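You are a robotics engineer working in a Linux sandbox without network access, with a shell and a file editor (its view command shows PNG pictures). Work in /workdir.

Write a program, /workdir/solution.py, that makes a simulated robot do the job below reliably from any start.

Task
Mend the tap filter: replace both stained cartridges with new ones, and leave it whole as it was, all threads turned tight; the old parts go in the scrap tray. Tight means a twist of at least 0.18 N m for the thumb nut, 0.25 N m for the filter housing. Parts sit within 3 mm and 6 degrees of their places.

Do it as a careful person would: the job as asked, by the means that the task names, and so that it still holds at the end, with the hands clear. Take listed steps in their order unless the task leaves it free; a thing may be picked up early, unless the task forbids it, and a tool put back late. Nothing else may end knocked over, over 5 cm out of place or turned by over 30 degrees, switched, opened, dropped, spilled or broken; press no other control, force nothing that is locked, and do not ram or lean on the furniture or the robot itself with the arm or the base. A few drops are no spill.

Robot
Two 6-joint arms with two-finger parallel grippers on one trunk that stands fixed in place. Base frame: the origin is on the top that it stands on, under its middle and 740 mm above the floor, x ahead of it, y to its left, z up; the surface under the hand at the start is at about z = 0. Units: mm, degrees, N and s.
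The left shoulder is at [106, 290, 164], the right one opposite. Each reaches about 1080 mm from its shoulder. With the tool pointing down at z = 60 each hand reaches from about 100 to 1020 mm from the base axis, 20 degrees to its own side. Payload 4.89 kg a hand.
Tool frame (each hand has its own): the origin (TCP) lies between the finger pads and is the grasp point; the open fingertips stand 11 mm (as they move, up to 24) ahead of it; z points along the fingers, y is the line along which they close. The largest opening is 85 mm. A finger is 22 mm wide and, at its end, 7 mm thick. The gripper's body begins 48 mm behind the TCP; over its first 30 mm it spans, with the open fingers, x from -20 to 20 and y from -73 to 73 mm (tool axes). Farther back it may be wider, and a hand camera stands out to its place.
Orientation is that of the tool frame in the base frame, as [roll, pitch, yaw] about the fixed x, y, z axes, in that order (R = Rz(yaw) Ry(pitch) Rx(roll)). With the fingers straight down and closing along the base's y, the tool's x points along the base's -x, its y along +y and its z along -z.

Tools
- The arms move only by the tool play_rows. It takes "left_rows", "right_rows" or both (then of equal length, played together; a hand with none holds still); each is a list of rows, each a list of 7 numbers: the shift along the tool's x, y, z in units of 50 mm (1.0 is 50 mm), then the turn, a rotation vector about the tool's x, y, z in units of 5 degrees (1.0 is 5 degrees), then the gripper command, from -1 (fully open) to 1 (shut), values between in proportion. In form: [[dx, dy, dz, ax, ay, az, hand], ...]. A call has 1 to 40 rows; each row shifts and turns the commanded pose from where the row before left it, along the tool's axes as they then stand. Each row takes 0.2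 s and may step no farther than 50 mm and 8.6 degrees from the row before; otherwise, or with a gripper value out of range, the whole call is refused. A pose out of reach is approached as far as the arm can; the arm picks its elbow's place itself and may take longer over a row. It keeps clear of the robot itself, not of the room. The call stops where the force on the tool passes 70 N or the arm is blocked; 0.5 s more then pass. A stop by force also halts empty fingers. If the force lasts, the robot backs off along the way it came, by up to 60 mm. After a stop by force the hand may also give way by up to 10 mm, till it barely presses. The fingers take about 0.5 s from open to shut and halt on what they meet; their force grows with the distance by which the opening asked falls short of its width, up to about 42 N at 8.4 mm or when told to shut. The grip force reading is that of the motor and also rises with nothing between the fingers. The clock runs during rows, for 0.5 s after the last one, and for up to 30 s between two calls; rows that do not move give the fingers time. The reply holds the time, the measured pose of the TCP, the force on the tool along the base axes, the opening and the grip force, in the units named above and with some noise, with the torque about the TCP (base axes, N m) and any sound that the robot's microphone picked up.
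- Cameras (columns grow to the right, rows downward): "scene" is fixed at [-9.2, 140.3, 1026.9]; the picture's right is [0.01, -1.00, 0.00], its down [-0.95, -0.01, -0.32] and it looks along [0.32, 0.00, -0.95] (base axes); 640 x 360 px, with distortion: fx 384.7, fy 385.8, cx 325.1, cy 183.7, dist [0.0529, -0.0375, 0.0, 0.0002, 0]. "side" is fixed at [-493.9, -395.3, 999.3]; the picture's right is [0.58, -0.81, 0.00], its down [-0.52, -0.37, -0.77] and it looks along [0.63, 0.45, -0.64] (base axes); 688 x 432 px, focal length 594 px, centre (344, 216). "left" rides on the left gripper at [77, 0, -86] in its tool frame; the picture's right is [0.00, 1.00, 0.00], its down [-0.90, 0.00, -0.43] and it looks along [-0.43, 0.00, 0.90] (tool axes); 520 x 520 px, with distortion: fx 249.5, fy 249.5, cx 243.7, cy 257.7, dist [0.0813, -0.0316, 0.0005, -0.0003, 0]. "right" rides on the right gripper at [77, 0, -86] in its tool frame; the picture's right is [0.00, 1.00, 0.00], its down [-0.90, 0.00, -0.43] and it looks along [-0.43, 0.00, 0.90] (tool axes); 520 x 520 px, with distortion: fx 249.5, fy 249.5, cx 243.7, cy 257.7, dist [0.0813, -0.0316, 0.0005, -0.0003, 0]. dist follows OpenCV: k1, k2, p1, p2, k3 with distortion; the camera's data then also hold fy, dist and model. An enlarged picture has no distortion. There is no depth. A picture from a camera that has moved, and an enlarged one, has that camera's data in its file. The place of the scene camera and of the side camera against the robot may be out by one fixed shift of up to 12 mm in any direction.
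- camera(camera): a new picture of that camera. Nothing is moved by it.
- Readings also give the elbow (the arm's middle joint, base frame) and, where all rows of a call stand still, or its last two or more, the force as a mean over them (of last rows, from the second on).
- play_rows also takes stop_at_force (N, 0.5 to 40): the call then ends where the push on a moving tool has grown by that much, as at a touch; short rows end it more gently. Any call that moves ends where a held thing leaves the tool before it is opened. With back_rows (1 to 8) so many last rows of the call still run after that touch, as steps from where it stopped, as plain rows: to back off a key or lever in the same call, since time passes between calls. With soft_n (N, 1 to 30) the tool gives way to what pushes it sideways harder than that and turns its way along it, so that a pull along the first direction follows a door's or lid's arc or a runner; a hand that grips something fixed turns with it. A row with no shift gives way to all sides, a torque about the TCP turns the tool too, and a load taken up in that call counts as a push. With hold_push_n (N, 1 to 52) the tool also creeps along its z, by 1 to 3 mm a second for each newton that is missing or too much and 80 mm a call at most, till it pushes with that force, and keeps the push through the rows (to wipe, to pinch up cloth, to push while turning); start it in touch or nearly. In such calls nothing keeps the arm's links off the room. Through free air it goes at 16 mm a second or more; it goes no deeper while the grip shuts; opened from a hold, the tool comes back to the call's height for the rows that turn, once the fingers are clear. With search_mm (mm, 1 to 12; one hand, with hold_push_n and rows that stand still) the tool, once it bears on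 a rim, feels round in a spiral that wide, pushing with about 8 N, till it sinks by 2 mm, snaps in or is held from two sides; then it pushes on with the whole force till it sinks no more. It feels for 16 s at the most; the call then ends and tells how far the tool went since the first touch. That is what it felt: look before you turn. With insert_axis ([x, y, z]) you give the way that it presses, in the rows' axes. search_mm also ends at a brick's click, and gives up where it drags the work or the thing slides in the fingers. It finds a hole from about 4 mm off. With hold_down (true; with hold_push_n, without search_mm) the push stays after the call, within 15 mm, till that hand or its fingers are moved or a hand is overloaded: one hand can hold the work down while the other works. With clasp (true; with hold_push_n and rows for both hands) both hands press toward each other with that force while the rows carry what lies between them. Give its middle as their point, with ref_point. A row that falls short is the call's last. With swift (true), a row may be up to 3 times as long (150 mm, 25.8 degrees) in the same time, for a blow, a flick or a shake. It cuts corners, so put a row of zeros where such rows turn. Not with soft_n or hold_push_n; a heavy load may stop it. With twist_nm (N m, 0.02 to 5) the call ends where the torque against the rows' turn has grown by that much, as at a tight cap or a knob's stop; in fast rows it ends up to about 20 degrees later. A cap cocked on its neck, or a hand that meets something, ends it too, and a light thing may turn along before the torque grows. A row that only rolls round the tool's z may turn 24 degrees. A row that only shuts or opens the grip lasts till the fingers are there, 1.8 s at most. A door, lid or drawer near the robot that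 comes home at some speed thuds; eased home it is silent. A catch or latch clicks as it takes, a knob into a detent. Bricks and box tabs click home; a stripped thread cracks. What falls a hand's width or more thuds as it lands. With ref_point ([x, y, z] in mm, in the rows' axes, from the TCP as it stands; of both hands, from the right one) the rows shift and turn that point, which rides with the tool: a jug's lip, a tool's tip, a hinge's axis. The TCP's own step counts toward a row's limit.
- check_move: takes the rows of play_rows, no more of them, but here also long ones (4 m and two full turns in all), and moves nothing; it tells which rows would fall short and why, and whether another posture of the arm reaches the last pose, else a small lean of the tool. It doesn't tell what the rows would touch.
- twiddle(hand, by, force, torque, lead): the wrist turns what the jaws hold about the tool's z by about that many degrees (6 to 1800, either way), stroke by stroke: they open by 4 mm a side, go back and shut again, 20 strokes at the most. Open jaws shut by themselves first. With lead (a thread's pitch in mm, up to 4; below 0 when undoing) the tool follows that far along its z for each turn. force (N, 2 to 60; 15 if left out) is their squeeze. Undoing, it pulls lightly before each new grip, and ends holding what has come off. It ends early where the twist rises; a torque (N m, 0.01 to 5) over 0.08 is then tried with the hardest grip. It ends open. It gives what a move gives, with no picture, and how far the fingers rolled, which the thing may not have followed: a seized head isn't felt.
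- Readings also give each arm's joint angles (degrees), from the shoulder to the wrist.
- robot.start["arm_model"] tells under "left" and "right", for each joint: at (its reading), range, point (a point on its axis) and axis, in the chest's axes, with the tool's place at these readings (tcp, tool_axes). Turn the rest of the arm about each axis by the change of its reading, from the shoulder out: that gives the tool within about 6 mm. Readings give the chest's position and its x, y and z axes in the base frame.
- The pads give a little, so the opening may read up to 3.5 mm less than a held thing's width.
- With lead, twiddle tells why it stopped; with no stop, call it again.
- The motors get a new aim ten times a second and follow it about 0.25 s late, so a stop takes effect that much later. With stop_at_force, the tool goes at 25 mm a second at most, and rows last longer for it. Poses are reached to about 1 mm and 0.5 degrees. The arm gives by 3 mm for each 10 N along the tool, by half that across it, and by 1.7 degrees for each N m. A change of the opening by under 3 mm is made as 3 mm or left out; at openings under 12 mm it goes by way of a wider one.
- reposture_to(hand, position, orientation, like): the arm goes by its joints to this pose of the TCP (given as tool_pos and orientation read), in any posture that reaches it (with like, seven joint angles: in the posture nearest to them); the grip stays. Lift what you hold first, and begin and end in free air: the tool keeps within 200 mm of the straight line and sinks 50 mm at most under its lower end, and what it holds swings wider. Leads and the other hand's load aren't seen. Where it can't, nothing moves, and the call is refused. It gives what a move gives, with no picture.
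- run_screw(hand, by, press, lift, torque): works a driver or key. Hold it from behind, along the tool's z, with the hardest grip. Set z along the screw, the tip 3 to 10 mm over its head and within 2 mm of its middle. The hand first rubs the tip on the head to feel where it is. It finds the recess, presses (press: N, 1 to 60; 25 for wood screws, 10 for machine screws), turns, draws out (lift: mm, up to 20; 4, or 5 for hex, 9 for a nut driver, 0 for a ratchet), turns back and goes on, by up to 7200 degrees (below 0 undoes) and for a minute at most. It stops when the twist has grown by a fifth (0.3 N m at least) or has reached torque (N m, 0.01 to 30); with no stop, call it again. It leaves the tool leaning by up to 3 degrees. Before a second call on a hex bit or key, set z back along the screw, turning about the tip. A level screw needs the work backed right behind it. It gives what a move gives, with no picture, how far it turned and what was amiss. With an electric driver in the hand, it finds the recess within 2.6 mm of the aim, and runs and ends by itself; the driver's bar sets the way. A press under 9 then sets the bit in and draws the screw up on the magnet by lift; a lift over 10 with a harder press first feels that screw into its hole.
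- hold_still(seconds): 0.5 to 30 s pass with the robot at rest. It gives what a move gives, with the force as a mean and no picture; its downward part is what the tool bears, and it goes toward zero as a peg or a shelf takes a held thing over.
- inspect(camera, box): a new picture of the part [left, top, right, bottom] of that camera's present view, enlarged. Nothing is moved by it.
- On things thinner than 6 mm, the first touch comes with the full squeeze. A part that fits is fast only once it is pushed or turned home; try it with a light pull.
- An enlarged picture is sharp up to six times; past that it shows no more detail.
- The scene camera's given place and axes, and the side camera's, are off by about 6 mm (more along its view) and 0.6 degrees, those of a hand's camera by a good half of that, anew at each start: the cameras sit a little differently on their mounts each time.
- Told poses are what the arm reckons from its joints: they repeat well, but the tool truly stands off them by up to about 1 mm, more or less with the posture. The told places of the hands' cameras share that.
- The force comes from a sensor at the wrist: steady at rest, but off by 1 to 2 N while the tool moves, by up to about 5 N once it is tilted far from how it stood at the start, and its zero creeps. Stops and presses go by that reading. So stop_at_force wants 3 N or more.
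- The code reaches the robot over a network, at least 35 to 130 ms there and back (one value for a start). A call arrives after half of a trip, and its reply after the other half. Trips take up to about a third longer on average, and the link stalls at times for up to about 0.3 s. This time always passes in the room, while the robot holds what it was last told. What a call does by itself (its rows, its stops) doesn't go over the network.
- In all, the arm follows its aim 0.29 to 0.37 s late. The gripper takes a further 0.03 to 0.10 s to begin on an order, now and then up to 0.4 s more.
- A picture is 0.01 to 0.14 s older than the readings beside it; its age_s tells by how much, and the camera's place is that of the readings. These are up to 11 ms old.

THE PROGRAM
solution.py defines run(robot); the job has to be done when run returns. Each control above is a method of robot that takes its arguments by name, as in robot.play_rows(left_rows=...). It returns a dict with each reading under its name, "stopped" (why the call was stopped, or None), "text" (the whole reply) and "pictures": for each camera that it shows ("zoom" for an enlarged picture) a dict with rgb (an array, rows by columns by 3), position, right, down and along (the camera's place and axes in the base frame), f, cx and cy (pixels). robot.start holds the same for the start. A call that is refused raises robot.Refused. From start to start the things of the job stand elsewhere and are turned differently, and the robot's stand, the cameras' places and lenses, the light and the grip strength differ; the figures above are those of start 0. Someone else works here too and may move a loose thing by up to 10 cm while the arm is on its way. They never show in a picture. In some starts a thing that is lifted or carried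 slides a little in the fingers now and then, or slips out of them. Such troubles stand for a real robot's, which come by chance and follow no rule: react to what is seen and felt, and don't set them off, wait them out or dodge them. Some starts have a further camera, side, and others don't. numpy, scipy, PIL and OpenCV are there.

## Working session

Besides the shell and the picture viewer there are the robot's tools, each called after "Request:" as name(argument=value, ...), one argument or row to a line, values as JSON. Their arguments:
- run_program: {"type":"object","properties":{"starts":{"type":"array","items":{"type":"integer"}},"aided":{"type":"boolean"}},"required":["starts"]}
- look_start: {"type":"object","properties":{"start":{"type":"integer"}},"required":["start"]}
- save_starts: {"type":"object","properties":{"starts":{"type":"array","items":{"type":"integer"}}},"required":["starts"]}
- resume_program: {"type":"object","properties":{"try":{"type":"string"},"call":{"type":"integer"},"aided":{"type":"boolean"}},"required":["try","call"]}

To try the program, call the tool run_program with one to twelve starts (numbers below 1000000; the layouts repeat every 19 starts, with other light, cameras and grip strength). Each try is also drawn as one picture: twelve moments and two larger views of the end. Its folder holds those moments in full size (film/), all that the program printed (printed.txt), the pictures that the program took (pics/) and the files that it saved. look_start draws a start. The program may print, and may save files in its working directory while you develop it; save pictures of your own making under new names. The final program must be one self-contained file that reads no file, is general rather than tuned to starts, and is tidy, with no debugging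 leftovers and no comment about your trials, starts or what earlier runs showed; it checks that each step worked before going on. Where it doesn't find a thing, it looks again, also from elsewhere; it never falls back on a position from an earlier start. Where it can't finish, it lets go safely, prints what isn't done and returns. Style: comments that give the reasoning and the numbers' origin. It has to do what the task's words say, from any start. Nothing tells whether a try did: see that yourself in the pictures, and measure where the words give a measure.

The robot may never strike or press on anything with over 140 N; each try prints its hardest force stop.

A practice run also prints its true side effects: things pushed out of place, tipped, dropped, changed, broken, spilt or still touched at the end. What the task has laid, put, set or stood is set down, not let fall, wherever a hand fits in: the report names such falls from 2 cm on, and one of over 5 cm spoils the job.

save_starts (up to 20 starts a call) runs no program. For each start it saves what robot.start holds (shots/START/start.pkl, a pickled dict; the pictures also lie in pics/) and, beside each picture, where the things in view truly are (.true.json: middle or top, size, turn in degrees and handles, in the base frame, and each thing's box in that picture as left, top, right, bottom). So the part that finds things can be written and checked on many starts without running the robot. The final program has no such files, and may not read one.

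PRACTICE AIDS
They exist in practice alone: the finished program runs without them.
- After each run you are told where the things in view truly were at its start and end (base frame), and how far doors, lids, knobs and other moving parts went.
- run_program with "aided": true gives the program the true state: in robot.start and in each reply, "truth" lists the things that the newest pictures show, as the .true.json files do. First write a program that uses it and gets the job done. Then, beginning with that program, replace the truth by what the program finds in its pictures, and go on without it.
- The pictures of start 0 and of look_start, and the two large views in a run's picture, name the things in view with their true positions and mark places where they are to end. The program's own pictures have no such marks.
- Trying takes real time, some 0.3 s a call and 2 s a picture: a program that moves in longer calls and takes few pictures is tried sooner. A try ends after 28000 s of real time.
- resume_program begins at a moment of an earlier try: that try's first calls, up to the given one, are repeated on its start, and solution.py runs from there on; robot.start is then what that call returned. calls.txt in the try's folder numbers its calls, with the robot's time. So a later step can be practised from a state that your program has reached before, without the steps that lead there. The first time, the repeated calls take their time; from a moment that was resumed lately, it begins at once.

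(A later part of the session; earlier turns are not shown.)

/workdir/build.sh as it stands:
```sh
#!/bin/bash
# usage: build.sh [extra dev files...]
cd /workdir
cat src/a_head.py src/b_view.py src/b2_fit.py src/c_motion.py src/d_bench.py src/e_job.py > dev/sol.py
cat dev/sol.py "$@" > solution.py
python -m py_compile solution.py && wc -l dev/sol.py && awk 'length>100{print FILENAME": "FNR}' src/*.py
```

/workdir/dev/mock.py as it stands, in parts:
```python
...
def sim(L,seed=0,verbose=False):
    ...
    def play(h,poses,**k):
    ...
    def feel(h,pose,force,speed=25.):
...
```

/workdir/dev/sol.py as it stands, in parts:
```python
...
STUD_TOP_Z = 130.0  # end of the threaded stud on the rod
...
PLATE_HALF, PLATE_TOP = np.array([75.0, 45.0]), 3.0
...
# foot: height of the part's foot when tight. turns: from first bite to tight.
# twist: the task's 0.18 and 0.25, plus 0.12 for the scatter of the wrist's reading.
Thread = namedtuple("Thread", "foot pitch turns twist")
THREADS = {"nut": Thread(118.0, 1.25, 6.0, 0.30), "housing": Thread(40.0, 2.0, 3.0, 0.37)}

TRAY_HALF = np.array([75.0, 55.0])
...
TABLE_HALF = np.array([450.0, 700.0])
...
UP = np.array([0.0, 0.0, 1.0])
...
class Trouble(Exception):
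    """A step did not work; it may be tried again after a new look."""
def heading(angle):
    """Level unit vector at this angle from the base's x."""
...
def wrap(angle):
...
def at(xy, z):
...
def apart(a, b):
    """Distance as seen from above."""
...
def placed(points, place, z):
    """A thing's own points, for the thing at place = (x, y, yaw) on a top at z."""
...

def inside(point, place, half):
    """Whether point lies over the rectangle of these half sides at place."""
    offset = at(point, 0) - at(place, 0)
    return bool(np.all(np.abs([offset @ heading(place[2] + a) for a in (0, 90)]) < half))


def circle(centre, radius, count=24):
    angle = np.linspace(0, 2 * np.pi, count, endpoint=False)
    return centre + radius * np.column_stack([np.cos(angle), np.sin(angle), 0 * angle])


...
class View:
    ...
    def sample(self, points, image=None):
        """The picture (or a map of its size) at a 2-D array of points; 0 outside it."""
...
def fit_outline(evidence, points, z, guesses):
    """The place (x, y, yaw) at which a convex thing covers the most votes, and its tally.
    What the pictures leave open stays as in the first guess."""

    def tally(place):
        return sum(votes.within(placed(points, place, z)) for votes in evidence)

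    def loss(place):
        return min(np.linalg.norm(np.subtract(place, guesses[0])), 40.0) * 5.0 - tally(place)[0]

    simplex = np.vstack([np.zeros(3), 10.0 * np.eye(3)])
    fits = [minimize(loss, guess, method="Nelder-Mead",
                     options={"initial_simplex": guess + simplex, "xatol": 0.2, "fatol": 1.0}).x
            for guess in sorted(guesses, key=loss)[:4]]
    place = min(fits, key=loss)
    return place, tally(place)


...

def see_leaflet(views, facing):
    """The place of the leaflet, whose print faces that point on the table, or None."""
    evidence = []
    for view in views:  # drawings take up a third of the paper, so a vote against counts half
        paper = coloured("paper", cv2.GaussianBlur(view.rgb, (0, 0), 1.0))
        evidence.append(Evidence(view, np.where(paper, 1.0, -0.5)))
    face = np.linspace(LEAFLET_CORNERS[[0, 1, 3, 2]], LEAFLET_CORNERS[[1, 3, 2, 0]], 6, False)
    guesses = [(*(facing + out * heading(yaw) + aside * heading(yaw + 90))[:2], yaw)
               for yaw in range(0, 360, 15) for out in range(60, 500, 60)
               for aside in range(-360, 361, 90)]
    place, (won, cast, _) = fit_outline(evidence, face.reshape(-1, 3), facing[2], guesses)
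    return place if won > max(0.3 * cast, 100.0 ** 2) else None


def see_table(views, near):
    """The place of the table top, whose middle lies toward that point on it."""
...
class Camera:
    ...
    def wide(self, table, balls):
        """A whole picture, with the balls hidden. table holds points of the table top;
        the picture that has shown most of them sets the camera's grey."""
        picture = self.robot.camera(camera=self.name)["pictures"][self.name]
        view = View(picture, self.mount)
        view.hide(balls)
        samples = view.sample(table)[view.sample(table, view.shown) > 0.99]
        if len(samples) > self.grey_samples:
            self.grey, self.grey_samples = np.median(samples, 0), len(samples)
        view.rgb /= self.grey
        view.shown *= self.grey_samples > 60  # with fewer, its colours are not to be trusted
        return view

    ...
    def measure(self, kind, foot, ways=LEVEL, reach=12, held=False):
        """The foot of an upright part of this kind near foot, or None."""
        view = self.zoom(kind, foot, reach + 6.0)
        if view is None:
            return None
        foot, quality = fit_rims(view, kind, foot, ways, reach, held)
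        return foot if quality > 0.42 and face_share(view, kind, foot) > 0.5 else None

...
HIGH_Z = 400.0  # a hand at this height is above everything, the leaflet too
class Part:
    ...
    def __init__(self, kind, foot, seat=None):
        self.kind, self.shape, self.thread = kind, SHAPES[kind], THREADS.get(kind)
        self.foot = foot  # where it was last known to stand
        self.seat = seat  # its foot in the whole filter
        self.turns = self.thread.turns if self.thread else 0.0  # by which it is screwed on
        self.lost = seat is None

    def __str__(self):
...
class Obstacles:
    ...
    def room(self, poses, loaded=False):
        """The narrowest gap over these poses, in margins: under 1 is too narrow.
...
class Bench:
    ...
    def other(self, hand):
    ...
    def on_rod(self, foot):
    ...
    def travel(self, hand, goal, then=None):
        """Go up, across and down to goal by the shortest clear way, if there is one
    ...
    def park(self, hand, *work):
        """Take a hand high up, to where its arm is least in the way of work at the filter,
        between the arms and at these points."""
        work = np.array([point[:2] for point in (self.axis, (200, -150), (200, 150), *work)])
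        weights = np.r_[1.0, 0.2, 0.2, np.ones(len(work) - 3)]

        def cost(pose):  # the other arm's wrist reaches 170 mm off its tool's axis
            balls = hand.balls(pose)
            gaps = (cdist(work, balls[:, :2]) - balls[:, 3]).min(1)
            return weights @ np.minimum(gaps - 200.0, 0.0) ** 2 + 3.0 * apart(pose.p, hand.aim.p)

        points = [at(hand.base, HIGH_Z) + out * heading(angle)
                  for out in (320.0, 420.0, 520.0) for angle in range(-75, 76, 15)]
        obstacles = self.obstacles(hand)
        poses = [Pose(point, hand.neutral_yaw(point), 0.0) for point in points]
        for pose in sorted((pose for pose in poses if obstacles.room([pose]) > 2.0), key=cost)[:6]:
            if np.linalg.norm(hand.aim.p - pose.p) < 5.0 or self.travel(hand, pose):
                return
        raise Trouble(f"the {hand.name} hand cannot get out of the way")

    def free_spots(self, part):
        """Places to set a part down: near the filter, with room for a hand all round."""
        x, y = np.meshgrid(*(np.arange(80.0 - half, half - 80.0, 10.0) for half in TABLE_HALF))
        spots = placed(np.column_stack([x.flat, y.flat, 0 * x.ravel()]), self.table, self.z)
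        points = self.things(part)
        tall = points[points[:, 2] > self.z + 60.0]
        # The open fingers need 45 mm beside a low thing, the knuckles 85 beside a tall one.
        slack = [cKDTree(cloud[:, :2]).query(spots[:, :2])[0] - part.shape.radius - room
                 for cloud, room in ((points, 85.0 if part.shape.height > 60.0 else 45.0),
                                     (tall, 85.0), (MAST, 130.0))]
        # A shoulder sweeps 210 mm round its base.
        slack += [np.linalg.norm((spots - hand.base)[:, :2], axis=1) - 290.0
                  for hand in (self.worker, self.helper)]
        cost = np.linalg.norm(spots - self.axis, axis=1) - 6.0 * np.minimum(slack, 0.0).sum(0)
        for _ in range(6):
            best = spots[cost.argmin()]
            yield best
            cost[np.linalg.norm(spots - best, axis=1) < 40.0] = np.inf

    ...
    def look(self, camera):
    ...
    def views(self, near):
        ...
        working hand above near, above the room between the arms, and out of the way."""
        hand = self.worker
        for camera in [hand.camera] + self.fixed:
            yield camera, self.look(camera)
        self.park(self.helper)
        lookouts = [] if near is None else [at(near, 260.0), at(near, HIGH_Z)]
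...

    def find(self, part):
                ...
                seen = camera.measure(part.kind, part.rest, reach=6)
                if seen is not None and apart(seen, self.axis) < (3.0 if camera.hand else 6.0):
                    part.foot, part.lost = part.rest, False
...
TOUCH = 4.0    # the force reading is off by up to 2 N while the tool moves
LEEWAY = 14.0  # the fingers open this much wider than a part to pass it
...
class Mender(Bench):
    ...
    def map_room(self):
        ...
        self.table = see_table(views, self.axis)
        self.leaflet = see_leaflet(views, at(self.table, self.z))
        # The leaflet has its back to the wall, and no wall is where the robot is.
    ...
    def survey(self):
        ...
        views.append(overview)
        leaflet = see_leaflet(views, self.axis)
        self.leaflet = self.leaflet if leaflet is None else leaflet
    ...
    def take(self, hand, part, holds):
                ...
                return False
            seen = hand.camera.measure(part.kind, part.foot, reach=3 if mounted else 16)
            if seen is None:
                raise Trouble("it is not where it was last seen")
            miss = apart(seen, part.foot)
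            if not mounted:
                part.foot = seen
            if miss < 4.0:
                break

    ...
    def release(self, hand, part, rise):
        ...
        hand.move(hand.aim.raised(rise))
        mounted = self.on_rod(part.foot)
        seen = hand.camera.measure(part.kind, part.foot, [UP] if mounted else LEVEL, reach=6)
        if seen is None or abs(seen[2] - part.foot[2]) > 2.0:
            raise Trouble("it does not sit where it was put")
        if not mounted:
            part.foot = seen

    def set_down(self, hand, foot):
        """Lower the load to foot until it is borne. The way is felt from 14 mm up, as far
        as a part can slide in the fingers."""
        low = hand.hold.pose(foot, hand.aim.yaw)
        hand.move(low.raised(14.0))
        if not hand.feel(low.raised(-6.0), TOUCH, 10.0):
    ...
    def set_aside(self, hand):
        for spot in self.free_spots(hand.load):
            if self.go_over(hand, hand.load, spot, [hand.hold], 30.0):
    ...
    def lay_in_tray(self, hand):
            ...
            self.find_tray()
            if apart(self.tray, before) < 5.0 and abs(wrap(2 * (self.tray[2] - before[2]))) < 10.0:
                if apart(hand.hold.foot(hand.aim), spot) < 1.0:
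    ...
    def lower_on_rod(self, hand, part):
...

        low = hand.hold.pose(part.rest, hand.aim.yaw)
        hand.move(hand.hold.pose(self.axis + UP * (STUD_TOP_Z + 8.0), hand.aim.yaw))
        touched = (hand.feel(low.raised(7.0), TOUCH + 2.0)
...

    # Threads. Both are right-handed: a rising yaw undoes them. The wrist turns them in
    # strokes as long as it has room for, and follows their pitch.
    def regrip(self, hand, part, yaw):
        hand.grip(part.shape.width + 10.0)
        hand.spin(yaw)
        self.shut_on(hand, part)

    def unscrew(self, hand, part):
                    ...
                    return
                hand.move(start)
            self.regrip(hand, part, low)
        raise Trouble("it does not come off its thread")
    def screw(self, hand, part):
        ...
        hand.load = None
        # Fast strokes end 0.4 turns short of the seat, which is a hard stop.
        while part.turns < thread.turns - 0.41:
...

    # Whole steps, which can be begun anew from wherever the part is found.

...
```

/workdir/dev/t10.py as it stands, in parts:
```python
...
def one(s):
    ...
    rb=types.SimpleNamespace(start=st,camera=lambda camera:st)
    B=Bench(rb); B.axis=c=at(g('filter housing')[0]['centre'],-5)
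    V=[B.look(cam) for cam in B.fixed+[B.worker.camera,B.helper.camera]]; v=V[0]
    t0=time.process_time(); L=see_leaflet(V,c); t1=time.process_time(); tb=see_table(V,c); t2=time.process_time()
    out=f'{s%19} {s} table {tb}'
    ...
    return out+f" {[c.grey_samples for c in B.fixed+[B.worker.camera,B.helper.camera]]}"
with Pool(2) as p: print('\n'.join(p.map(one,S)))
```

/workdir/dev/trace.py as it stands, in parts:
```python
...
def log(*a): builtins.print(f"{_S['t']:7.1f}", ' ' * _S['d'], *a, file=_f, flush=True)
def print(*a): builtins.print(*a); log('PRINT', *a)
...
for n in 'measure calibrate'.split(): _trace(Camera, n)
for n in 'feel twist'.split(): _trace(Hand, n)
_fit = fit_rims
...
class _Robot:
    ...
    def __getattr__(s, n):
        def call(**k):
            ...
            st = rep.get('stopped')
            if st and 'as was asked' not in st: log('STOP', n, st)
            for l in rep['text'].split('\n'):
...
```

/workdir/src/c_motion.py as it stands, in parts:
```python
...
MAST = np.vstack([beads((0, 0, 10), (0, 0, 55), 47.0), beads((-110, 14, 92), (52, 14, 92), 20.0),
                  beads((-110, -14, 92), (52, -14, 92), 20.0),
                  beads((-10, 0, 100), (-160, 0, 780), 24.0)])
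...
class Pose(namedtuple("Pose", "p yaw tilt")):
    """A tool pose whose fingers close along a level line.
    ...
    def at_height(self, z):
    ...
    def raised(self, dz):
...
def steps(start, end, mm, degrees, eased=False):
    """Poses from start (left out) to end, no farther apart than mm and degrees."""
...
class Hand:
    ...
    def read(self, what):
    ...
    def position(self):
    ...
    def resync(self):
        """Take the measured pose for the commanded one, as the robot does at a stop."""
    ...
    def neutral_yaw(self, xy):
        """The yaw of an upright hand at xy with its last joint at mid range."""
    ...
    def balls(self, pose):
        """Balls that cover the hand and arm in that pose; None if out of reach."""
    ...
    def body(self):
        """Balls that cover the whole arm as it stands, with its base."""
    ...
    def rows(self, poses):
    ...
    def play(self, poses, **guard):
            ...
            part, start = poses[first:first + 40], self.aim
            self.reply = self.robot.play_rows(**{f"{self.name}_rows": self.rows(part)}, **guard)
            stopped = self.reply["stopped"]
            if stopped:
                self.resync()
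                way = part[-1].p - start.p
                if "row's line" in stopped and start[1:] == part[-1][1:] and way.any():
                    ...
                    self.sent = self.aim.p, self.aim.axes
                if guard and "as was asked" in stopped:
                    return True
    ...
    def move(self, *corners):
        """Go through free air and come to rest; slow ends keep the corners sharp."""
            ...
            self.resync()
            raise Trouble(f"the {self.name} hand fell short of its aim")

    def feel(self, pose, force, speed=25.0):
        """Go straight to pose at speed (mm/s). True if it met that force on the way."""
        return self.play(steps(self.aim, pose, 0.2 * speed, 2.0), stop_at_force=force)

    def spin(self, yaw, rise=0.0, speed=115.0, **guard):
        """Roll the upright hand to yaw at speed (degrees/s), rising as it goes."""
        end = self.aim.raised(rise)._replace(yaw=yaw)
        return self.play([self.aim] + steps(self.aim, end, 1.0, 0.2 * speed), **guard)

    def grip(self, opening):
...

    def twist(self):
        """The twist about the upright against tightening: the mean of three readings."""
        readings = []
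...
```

View /workdir/dev/m1.png

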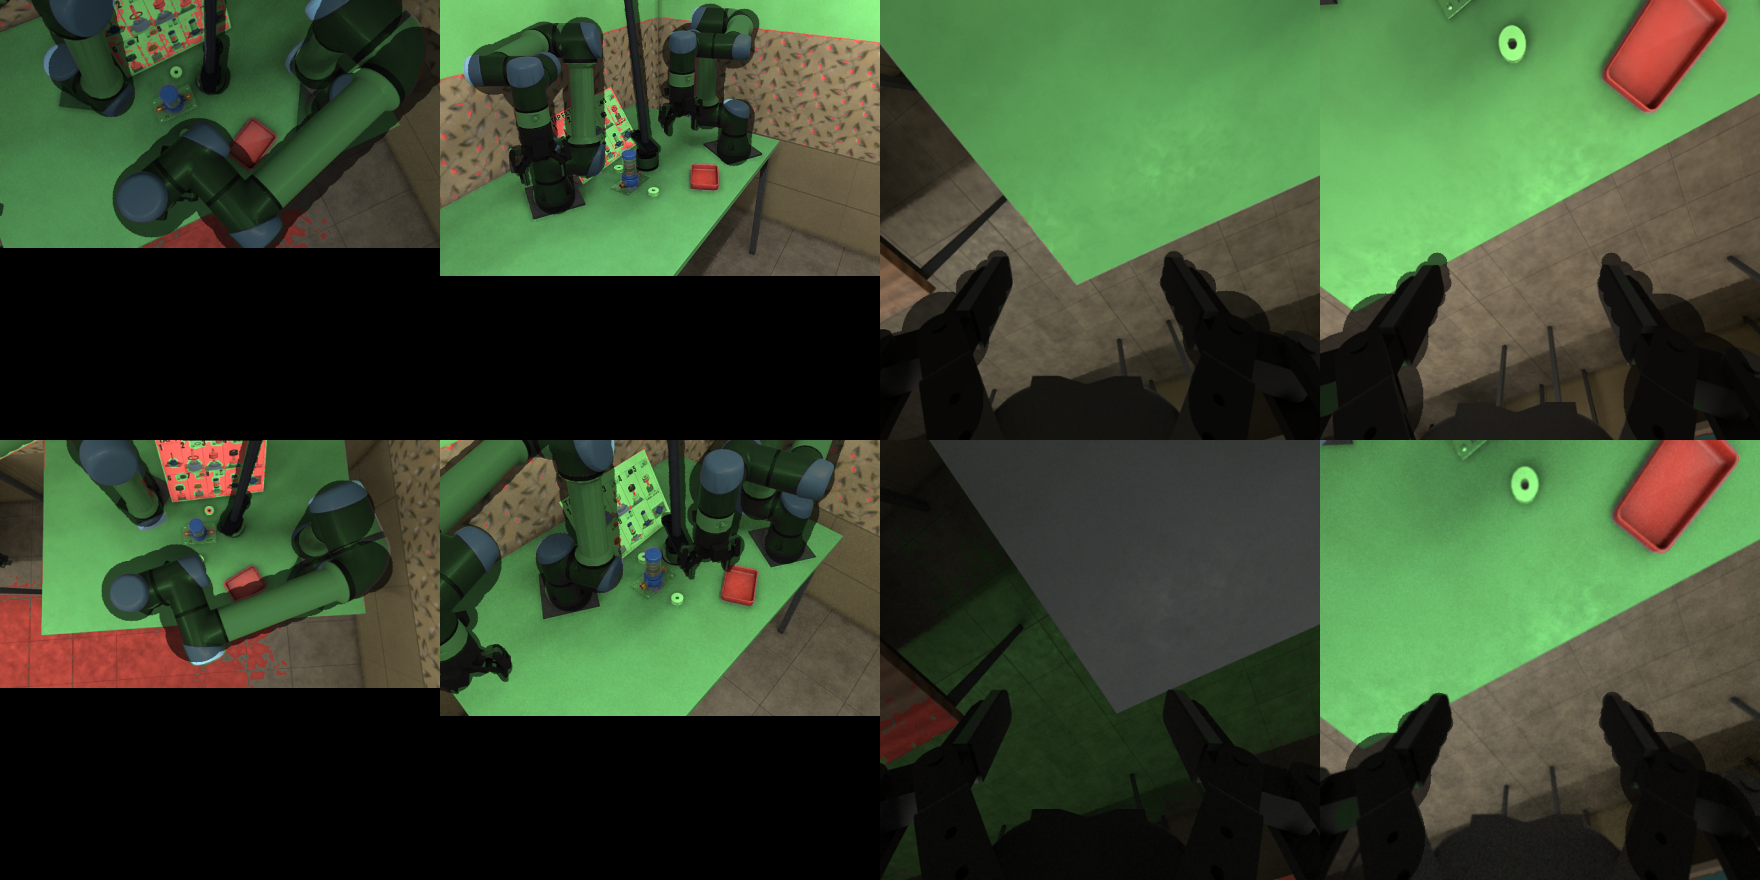

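```bash
cd /workdir && cat > dev/ed.py <<'EOF'
class F:
    def __init__(s,n): s.p='/workdir/src/'+n+'.py'; s.s=open(s.p).read()
    def __enter__(s): return s
    def __exit__(s,e,*a):
        if e is None: open(s.p,'w').write(s.s)
    def rep(s,a,b):
        assert s.s.count(a)==1,(s.s.count(a),a); s.s=s.s.replace(a,b)
    def span(s,a,b,new):
        i=s.s.index(a); j=s.s.index(b,i) if b else len(s.s); s.s=s.s[:i]+new+s.s[j:]
EOF
python - <<'EOF'
import sys; sys.path.insert(0,'dev')
from ed import F
with F('b2_fit') as f:
    f.span("        samples = view.sample(table)","        view.rgb /= self.grey",'''        samples = view.sample(table)[view.sample(table, view.shown) > 0.99] + 1.0
        if len(samples) > self.grey_samples:  # the commonest tint among them is the table's
            tints = samples / samples.mean(1, keepdims=True)
            alike = max(cdist(tints, tints) < 0.025, key=np.count_nonzero)
            if alike.sum() > self.grey_samples:
                self.grey, self.grey_samples = samples[alike].mean(0), alike.sum()
''')
with F('b_view') as f:
    f.span("def see_leaflet","    evidence = []",'''def see_leaflet(views, table, z):
    """The leaflet's place on the table, or None."""
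''')
    f.span("    guesses = [(*(facing","    return place if won > max",'''    middles = placed([(x, y, 0) for x in range(-360, 361, 90) for y in range(-540, 541, 90)],
                     table, z)
    guesses = [(*(middle - 96.0 * heading(yaw))[:2], yaw)
               for middle in middles for yaw in range(0, 360, 20)]
    place, (won, cast, _) = fit_outline(evidence, face.reshape(-1, 3), z, guesses)
''')
    f.rep("return place if won > max(0.3 * cast, 100.0 ** 2) else None","found = won > max(0.3 * cast, 100.0 ** 2) and inside(place, table, TABLE_HALF)\n    return place if found else None")
    f.rep("sorted(guesses, key=loss)[:4]","sorted(guesses, key=loss)[:8]")
with F('e_job') as f:
    f.rep("see_leaflet(views, at(self.table, self.z))","see_leaflet(views, self.table, self.z)")
    f.rep("see_leaflet(views, self.axis)","see_leaflet(views, self.table, self.z)")
with F('d_bench') as f:
    f.rep("poses = [Pose(point, hand.neutral_yaw(point), 0.0) for point in points]","poses = [Pose(point, hand.neutral_yaw(point), 0.0)  # off the table, nothing is mapped\n                 for point in points if inside(point, self.table, TABLE_HALF)]")
EOF
./build.sh; cd dev; python - <<'EOF'
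s=open('t10.py').read()
s=s.replace("B.axis=c=at(g('filter housing')[0]['centre'],-5)","c=B.axis")
s=s.replace("t0=time.process_time(); L=see_leaflet(V,c); t1=time.process_time(); tb=see_table(V,c); t2=time.process_time()","tb=see_table(V,c); L=see_leaflet(V,tb,0)")
s=s.replace("with Pool(2) as p: print('\\n'.join(p.map(one,S)))","""with Pool(2) as p: R=p.map(one,S)
import re
for r in R:
    m=re.search(r' L \\[(.*?)\\]',r); t=re.search(r' T \\[(.*?)\\]',r)
    if not m or max(abs(float(x)) for x in m.group(1).split())>15 or not t: print(r)""")
open('t10.py','w').write(s)
EOF
python t10.py noside; echo; python t10.py; python mock.py [0] "range(19)"
```

```text
1506 dev/sol.py
4 80 table [328. 237.   8.] L [ 16. -15.   0.] T [  6. -15.  -2.] [np.int64(539), np.int64(183), 0]
5 5 table [317. 145. 170.] L [ 0. 17. -1.] T [-0. 27.  1.] [np.int64(390), np.int64(227), np.int64(139)]
13 108 table [  58. -140.   30.] L= [ -96. -118.  215.] T [-9.  3. -0.] [np.int64(499), np.int64(46), np.int64(136)]
13 89 table [  49. -142.   32.] L= [ -96. -119.  215.] T [-4.  7.  0.] [np.int64(494), 0, np.int64(142)]
13 70 table [  49. -142.   32.] L= [-111. -123.  216.] T= None [np.int64(245), np.int64(64), np.int64(350)]
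13 13 table [  41. -147.   32.] L= [ -87. -141.  214.] T [ -5. -24.  -1.] [np.int64(196), np.int64(87), np.int64(344)]
13 51 table [  55. -151.   32.] L= [ -95. -120.  215.] T= None [np.int64(363), np.int64(34), np.int64(345)]
13 127 table [  44. -134.   32.] L= [ -91. -112.  213.] T [-4. 11. -1.] [np.int64(466), np.int64(3), np.int64(145)]
13 32 table [  39. -127.   30.] L= [ -82. -111.  214.] T [ 1.  6. -0.] [np.int64(214), 0, np.int64(342)]
15 34 table [331. 218.   8.] L [-1. -5.  1.] T= None [np.int64(544), np.int64(346), 0]
16 73 table [242.  87. 166.] L [ 0. 19. -0.] T [ 6. 15. -0.] [np.int64(395), np.int64(57), np.int64(100)]

4 80 table [325. 257.   8.] L [ 16. -15.   0.] T [  6. -15.  -2.] [np.int64(539), np.int64(116), np.int64(183), 0]
13 108 table [  63. -148.   30.] L= [ -96. -119.  215.] T [-9.  3. -0.] [np.int64(499), np.int64(492), np.int64(46), np.int64(136)]
13 89 table [  58. -140.   30.] L= [ -96. -119.  215.] T [-4.  7.  0.] [np.int64(494), np.int64(457), 0, np.int64(142)]
13 70 table [  63. -145.   32.] L= [ -99. -130.  213.] T= None [np.int64(245), np.int64(446), np.int64(64), np.int64(350)]
13 13 table [  44. -136.   30.] L= [ -85. -141.  213.] T [ -5. -24.  -1.] [np.int64(196), np.int64(467), np.int64(87), np.int64(344)]
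13 51 table [  79. -171.   32.] L= [ -94. -120.  215.] T= None [np.int64(363), np.int64(475), np.int64(34), np.int64(345)]
13 127 table [  57. -117.   30.] L= [ -87. -113.  212.] T [-4. 11. -1.] [np.int64(466), np.int64(470), np.int64(3), np.int64(145)]
13 32 table [  44. -134.   32.] L= [ -85. -111.  215.] T [ 1.  6. -0.] [np.int64(214), np.int64(415), 0, np.int64(342)]
15 34 table [331. 218.   8.] L [-2. -4.  1.] T= None [np.int64(544), np.int64(150), np.int64(346), 0]
16 73 table [242.  87. 166.] L [ 1. 20. -2.] T [ 6. 15. -0.] [np.int64(395), np.int64(304), np.int64(57), np.int64(100)]
L0/0 right ease 27 32 park [465. 311.] OK 292s
L1/0 right ease 28 32 park [562. 285.] OK 306s
L2/0 right ease 26 31 park [320. 870.] FAIL the left hand cannot get out of the way open the filter
L3/0 right ease 27 30 park [320. 870.] OK 307s
L4/0 right ease 25 29 park [195. 922.] OK 296s
L5/0 right ease 27 32 park [562. 286.] OK 296s
L6/0 right ease 26 30 park [428. 788.] OK 309s
L7/0 right ease 29 32 park [562. 285.] OK 293s
L8/0 right ease 29 31 park [465. 311.] OK 296s
L9/0 right ease 28 30 park [580. 420.] OK 291s
L10/0 right ease 27 32 park [562. 286.] OK 296s
L11/0 right ease 28 31 park [428. 788.] OK 297s
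L12/0 right ease 26 30 park [320. 870.] OK 294s
L13/0 left ease 31 -6 park [ 169. -826.] OK 298s
L14/0 right ease 28 32 park [562. 286.] OK 300s
L15/0 right ease 26 29 park [320. 870.] FAIL the left hand cannot get out of the way take the stained cartridges out
L16/0 right ease 27 31 park [510. 160.] FAIL the right hand cannot get out of the way take the stained cartridges out
L17/0 right ease 26 30 park [562. 286.] OK 298s
L18/0 right ease 27 32 park [562. 285.] OK 295s
```

```bash
cd /workdir && python - <<'EOF'
import sys; sys.path.insert(0,'dev')
from ed import F
with F('d_bench') as f:
    f.span("        obstacles = self.obstacles(hand)\n        poses = [Pose(point, hand.neutral","        raise Trouble(f\"the {hand.name} hand cannot get out",'''        poses = [Pose(point, hand.neutral_yaw(point), 0.0)  # off the table, nothing is mapped
                 for point in points if inside(point, self.table, TABLE_HALF)]
        obstacles = self.obstacles(hand)
        poses = [pose for pose in poses if obstacles.room([pose]) > 2.0]
        for pose in sorted(poses + [hand.aim.at_height(HIGH_Z)], key=cost):
            if np.linalg.norm(hand.aim.p - pose.p) < 5.0 or self.travel(hand, pose):
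                return
''')
    f.rep("+ 3.0 * apart","+ 8.0 * apart")
EOF
./build.sh; cd dev; time python mock.py "range(4)"
```

```text
1507 dev/sol.py
L3/2 right ease 27 30 park [320. 870.] FAIL there is no free place for it take the stained cartridges out
L3/3 right ease 27 30 park [320. 870.] FAIL there is no free place for it take the stained cartridges out
L13/2 left ease 31 -6 park [ 169. -826.] [left new [-62. -59.] False] [left new [-62. -59.] False] [right new [-62. -59.] False] [left new [-62. -59.] False] FAIL neither hand can get at it stack the cartridges
L16/0 right ease 27 31 park [465. 311.] FAIL there is no free place for it open the filter
L16/1 right ease 27 31 park [465. 311.] FAIL there is no free place for it open the filter
L16/2 right ease 27 31 park [465. 311.] FAIL there is no free place for it open the filter
L16/3 right ease 27 31 park [465. 311.] FAIL there is no free place for it open the filter
real	6m3.501s
user	11m19.466s
sys	0m2.483s
```

```bash
cd /workdir && python - <<'EOF'
import sys; sys.path.insert(0,'dev')
from ed import F
with F('d_bench') as f:
    f.rep('''    def free_spots(self, part):
        """Places to set a part down: near the filter, with room for a hand all round."""
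''','''    def free_spots(self, hand, part):
        """Places to set a part down: near the filter, with room for a hand all round."""
''')
    f.span("        # The open fingers need 45 mm","        cost = np.linalg.norm(spots",'''        # The open fingers need 45 mm beside a low thing and the knuckles 85 beside a tall
        # one. The wrist needs more, counted from the middle of the mast or the other arm.
        slack = [cKDTree(cloud[:, :2]).query(spots[:, :2])[0] - part.shape.radius - room
                 for cloud, room in ((points, 85.0 if part.shape.height > 60.0 else 45.0),
                                     (tall, 85.0), (MAST, 130.0), (self.other(hand).body(), 150.0))]
        # A shoulder sweeps 210 mm round its base.
        slack += [np.linalg.norm((spots - arm.base)[:, :2], axis=1) - 290.0
                  for arm in (self.worker, self.helper)]
''')
    f.rep("for _ in range(6):\n            best","for _ in range(16):\n            best")
    f.rep("axis=1) < 40.0] = np.inf","axis=1) < 60.0] = np.inf")
    f.rep('''                if seen is not None and apart(seen, self.axis) < (3.0 if camera.hand else 6.0):''','''                if seen is not None and apart(seen, self.axis) < 5.0:''')
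with F('b2_fit') as f:
    f.rep("quality > 0.42 and","quality > 0.5 and")
with F('c_motion') as f:
    f.rep('''            self.reply = self.robot.play_rows(**{f"{self.name}_rows": self.rows(part)}, **guard)
''','''            try:
                self.reply = self.robot.play_rows(**{f"{self.name}_rows": self.rows(part)}, **guard)
            except self.robot.Refused as refusal:
                raise Trouble(str(refusal)) from refusal
''')
    f.rep('''if guard and "as was asked" in stopped:''','''if guard and "asked" in stopped:''')
    f.rep('''fell short of its aim")
''','''fell short of its aim")
        self.trim()

    def trim(self):
        """At rest in free air, take out what the tool is off its aim: a stop leaves the
        commanded pose known to no better than the arm gives."""
        if np.linalg.norm(self.position - self.aim.p) > 0.7:
            self.sent = self.position, self.axes
            self.play([self.aim] * 2)
''')
    f.rep('''        return self.play([self.aim] + steps(self.aim, end, 1.0, 0.2 * speed), **guard)
''','''        return self.play([self.aim, *steps(self.aim, end, 1.0, 23.0), end], **guard)

    def search(self):
        """Press the load straight down, feeling round for the place where it sinks."""
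        self.reply = self.robot.play_rows(
            **{f"{self.name}_rows": self.rows([self.aim] * 2)}, hold_push_n=9, search_mm=4,
            insert_axis=(-UP @ self.aim.axes).tolist())
        self.resync()
''')
    f.rep('''    def spin(self, yaw, rise=0.0, speed=115.0, **guard):
        """Roll the upright hand to yaw at speed (degrees/s), rising as it goes."""''','''    def spin(self, yaw, rise=0.0, **guard):
        """Roll the upright hand to yaw as fast as rows may, rising as it goes."""''')
    f.span("\n    def twist(self)",None,"\n\n")
with F('e_job') as f:
    f.span("        mounted = self.on_rod(part.foot)\n        seen = hand.camera.measure(part.kind, part.foot, [UP]","        if not mounted:\n            part.foot = seen\n\n    def set_down",'''        mounted = self.on_rod(part.foot)
        # The camera looks down at a slant, so a part that sits too high seems off the rod.
        seen = hand.camera.measure(part.kind, part.foot, reach=6)
        if seen is None or (mounted and apart(seen, part.foot) > 2.0):
            raise Trouble("it does not sit where it was put")
''')
    f.rep("from 14 mm up, as far\n        as a part","from 18 mm up, farther\n        than a part")
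    f.rep("low.raised(14.0)","low.raised(18.0)")
    f.rep("self.free_spots(hand.load)","self.free_spots(hand, hand.load)")
    f.rep("apart(self.tray, before) < 5.0 and abs(wrap(2 * (self.tray[2] - before[2]))) < 10.0","apart(self.tray, before) < 9.0 and abs(wrap(2 * (self.tray[2] - before[2]))) < 16.0")
    f.span("        low = hand.hold.pose(part.rest, hand.aim.yaw)\n","    # Threads. Both",'''        z = hand.hold.pose(part.rest, hand.aim.yaw).p[2]
        hand.move(hand.hold.pose(self.axis + UP * (STUD_TOP_Z + 8.0), hand.aim.yaw))
        for _ in range(3):
            if not ((hand.aim.p[2] > z + 8.0 and hand.feel(hand.aim.at_height(z + 7.0), TOUCH + 2.0))
                    or hand.feel(hand.aim.at_height(z - 5.0), TOUCH, 6.0)):
                raise Trouble("nothing bears it on the filter")
            if hand.position[2] < z + 2.5:
                part.foot = part.rest
                return
            hand.search()  # it has caught on the rod, which leaves it only 0.7 mm of play
            hand.play([hand.aim.raised(3.0)] * 2)
        raise Trouble("it does not go down to its place")

''')
    f.rep('''        hand.spin(yaw)
        self.shut_on''','''        hand.spin(yaw)
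        hand.trim()
        self.shut_on''')
    f.rep("                hand.move(start)\n","                hand.play([start])\n")
    f.span("        # Fast strokes end","    # Whole steps",'''        # Fast strokes end short of the seat, which is a hard stop. Where the thread first
        # bites is known to half a turn only.
        fast = thread.turns - 0.6
        while part.turns < fast - 0.01:
            if part.turns or hand.aim.yaw < low + 1.0:
                self.regrip(hand, part, high)
            turns = min((hand.aim.yaw - low) / 360.0, fast - part.turns)
            yaw = hand.aim.yaw
            bound = hand.spin(yaw - 360.0 * turns, -thread.pitch * turns, twist_nm=0.4)
            part.turns += (yaw - hand.aim.yaw) / 360.0
            if bound and part.turns < thread.turns - 1.0:
                raise Trouble("it binds on its thread")
            if bound:
                break

        # Short strokes with a lighter squeeze find the seat, and end at the twist asked.
        hand.grip(part.shape.width + 10.0)
        hand.spin((low + high) / 2)
        hand.move(hold.pose(part.rest, hand.aim.yaw))
        for _ in range(3):
            hand.reply = self.robot.twiddle(hand=hand.name, by=720, force=30, lead=thread.pitch,
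                                            torque=thread.twist)
            hand.resync()
            if "rose to the torque" in (hand.reply["stopped"] or ""):
                part.turns, part.foot, part.fitted = thread.turns, part.seat, True
                print(f"The {part} is tightened to {thread.twist} N m.")
                return
        raise Trouble("it turns on without getting tight")

''')
    f.rep('''        hand = self.worker
        hand.opening = part.shape.width + LEEWAY
        holds =''','''        if self.on_rod(part.foot) and (part.fitted or not part.thread):
            return  # a second look has shown it there
        hand = self.worker
        hand.opening = part.shape.width + LEEWAY
        holds =''')
    f.rep('''            seen = hand.camera.measure(part.kind, part.foot, reach=3 if mounted else 16)
''','''            if hand is self.helper:
                self.look(hand.camera)  # for the table's grey
            seen = hand.camera.measure(part.kind, part.foot, reach=3 if mounted else 16)
''')
with F('d_bench') as f:
    f.rep('''        self.lost = seat is None
''','''        self.fitted = False  # screwed on again, and tight
        self.lost = seat is None
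''')
with F('a_head') as f:
    f.rep("Thread(40.0, 2.0, 3.0, 0.37)","Thread(40.0, 2.0, 3.0, 0.40)")
    f.rep("plus 0.12 for the scatter of the wrist's reading","and over half as much again, for the reading's scatter")
s=open('dev/trace.py').read()
s=s.replace("'feel twist'","'feel search'")
s=s.replace("            if st and 'as was","            if n=='twiddle' or 'search_mm' in k: log('TEXT',[l[:200] for l in rep['text'].split('\\n') if not l.startswith(('left','right','chest','time'))])\n            if st and 'as was")
open('dev/trace.py','w').write(s)
EOF
./build.sh dev/trace.py; cd dev; python mock.py [0] [3,13,16]
```

```text
1524 dev/sol.py
src/e_job.py: 270
L3/0 right ease 27 30 park [320. 870.] OK 294s
L13/0 left ease 31 -6 park [ 169. -826.] OK 297s
L16/0 right ease 27 31 park [465. 311.] [left stained [ 108. -140.] 0.0] FAIL neither hand can bring it to the tray take the stained cartridges out
```

```bash
cd /workdir/dev; cat >> mock.py <<'EOF'
def why(M,h,pose,**k):
    ob=M.obstacles(h,**k); b=h.balls(pose); c,r=b[:,:3],b[:,3]
    out=[]
    for n,d in [('things',ob.tree.query(c)[0]),('robot',(cdist(c,ob.balls[:,:3])-ob.balls[:,3]).min(1))]+[(f'wall{i}',w[1]-c@w[0]) for i,w in enumerate(M.walls)]:
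        i=(d-r).argmin()
        if (d-r)[i]<40: out.append(f'{n} {(d-r)[i]:.0f} {b[i]}')
    print(h.name,pose.p,round(pose.yaw),out)
EOF
cat > t19.py <<'EOF'
from mock import *
r,M=sim(16,0,True); print(r,M.tray,M.table,M.leaflet,[(p.kind,p.foot) for p in M.parts],M.helper.aim,M.worker.aim)
for y in (0,90,180,270): why(M,M.worker,M.worker.pose(at(M.tray,30),y))
EOF
python t19.py
```

```text
L16/0 right ease 27 31 park [465. 311.] [right housing [212.  96.] 0.0] [right nut [212.  96.] 0.0] [right resin [212.  96.] 0.0] [right stained [212.  96.] 0.0] [right carbon [212.  96.] 0.0] [right stained [212.  96.] 30.0] [left stained [ 108. -140.] 0.0] FAIL neither hand can bring it to the tray take the stained cartridges out [230. -95. -94.] [258.  84. 348.] [367. -57.  -9.] [('housing', array([-162., -164.,   -5.])), ('new', array([ 81., -40.,  -5.])), ('new', array([291.,  32.,  -5.])), ('nut', array([322., 142.,  -5.])), ('resin', array([235., -75.,  -5.])), ('stained', array([ 228., -125.,   -1.])), ('carbon', array([266., 215.,  -5.])), ('stained', array([352., 238.,  -5.]))] Pose(p=array([352., 238.,  75.]), yaw=np.float64(183.60533870429316), tilt=np.float64(0.0)) Pose(p=array([427., -52., 400.]), yaw=np.float64(210.06682420666507), tilt=0.0)
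right [230. -95.  30.] 360 ['things -3 [ 230. -127.   14.    5.]']
right [230. -95.  30.] 90 ['things 5 [262. -88.  14.   5.]']
right [230. -95.  30.] 180 ['things -3 [ 230. -127.   14.    5.]']
right [230. -95.  30.] 270 ['things 5 [262. -88.  14.   5.]']
```

```bash
cd /workdir && python - <<'EOF'
import sys; sys.path.insert(0,'dev')
from ed import F
with F('d_bench') as f:
    f.span("        # The open fingers need 45 mm","        for _ in range(16)",'''
        def gap(cloud):
            return cKDTree(cloud[:, :2]).query(spots[:, :2])[0] - part.shape.radius

        # The open fingers need 45 mm beside a low thing and the knuckles 85 beside a tall
        # one. The wrist needs more, counted from the middle of the mast or the other arm.
        # A shoulder sweeps 210 mm round its base, and the cameras look ahead of the robot.
        slack = [gap(points) - (85.0 if part.shape.height > 60.0 else 45.0), gap(tall) - 85.0,
                 gap(MAST) - 130.0, gap(self.other(hand).body()) - 150.0,
                 gap(np.array([self.worker.base, self.helper.base])) - 260.0, spots[:, 0] - 60.0]
        cost = np.linalg.norm(spots - self.axis, axis=1) - 10.0 * np.minimum(slack, 0.0).sum(0)
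        cost[(gap(points) < 25.0) | inside(spots, self.tray, TRAY_HALF)
             | inside(spots, self.plate, PLATE_HALF + part.shape.radius + 10.0)] = np.inf
''')
with F('a_head') as f:
    f.span("def inside(","def circle(",'''def inside(points, place, half):
    """Whether a point (or which of many) lies over the rectangle of these half sides."""
    offsets = np.asarray(points)[..., :2] - place[:2]
    sides = np.column_stack([heading(place[2]), heading(place[2] + 90.0)])[:2]
    return np.all(np.abs(offsets @ sides) < half, axis=-1)


''')
with F('e_job') as f:
    f.rep('''            if not ((hand.aim.p[2] > z + 8.0 and hand.feel(hand.aim.at_height(z + 7.0), TOUCH + 2.0))
                    or hand.feel(hand.aim.at_height(z - 5.0), TOUCH, 6.0)):
''','''            near, past = (hand.aim.at_height(min(z + dz, hand.aim.p[2])) for dz in (7.0, -5.0))
            if not (hand.feel(near, TOUCH + 2.0) or hand.feel(past, TOUCH, 6.0)):
''')
EOF
./build.sh dev/trace.py; cd dev; python mock.py [0] | grep -v "\] OK"; cat > rep.py <<'EOF'
import sys,glob,re
for d in sorted(glob.glob(f'/workdir/runs/{sys.argv[1]}_*')):
    print('==',d.split('/')[-1])
    try: L=open(d+'/out.txt').read().split('\n')
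    except FileNotFoundError: L=['PRINT '+l for l in open(d+'/printed.txt').read().strip().split('\n')]
    out=[l[:210] for l in L if re.search('PRINT|STOP|HEARD|Error|search|END',l) and 'rose to the' not in l]
    print('\n'.join(out[:int(sys.argv[2]) if len(sys.argv)>2 else 8]))
EOF
```

```text
1529 dev/sol.py
```

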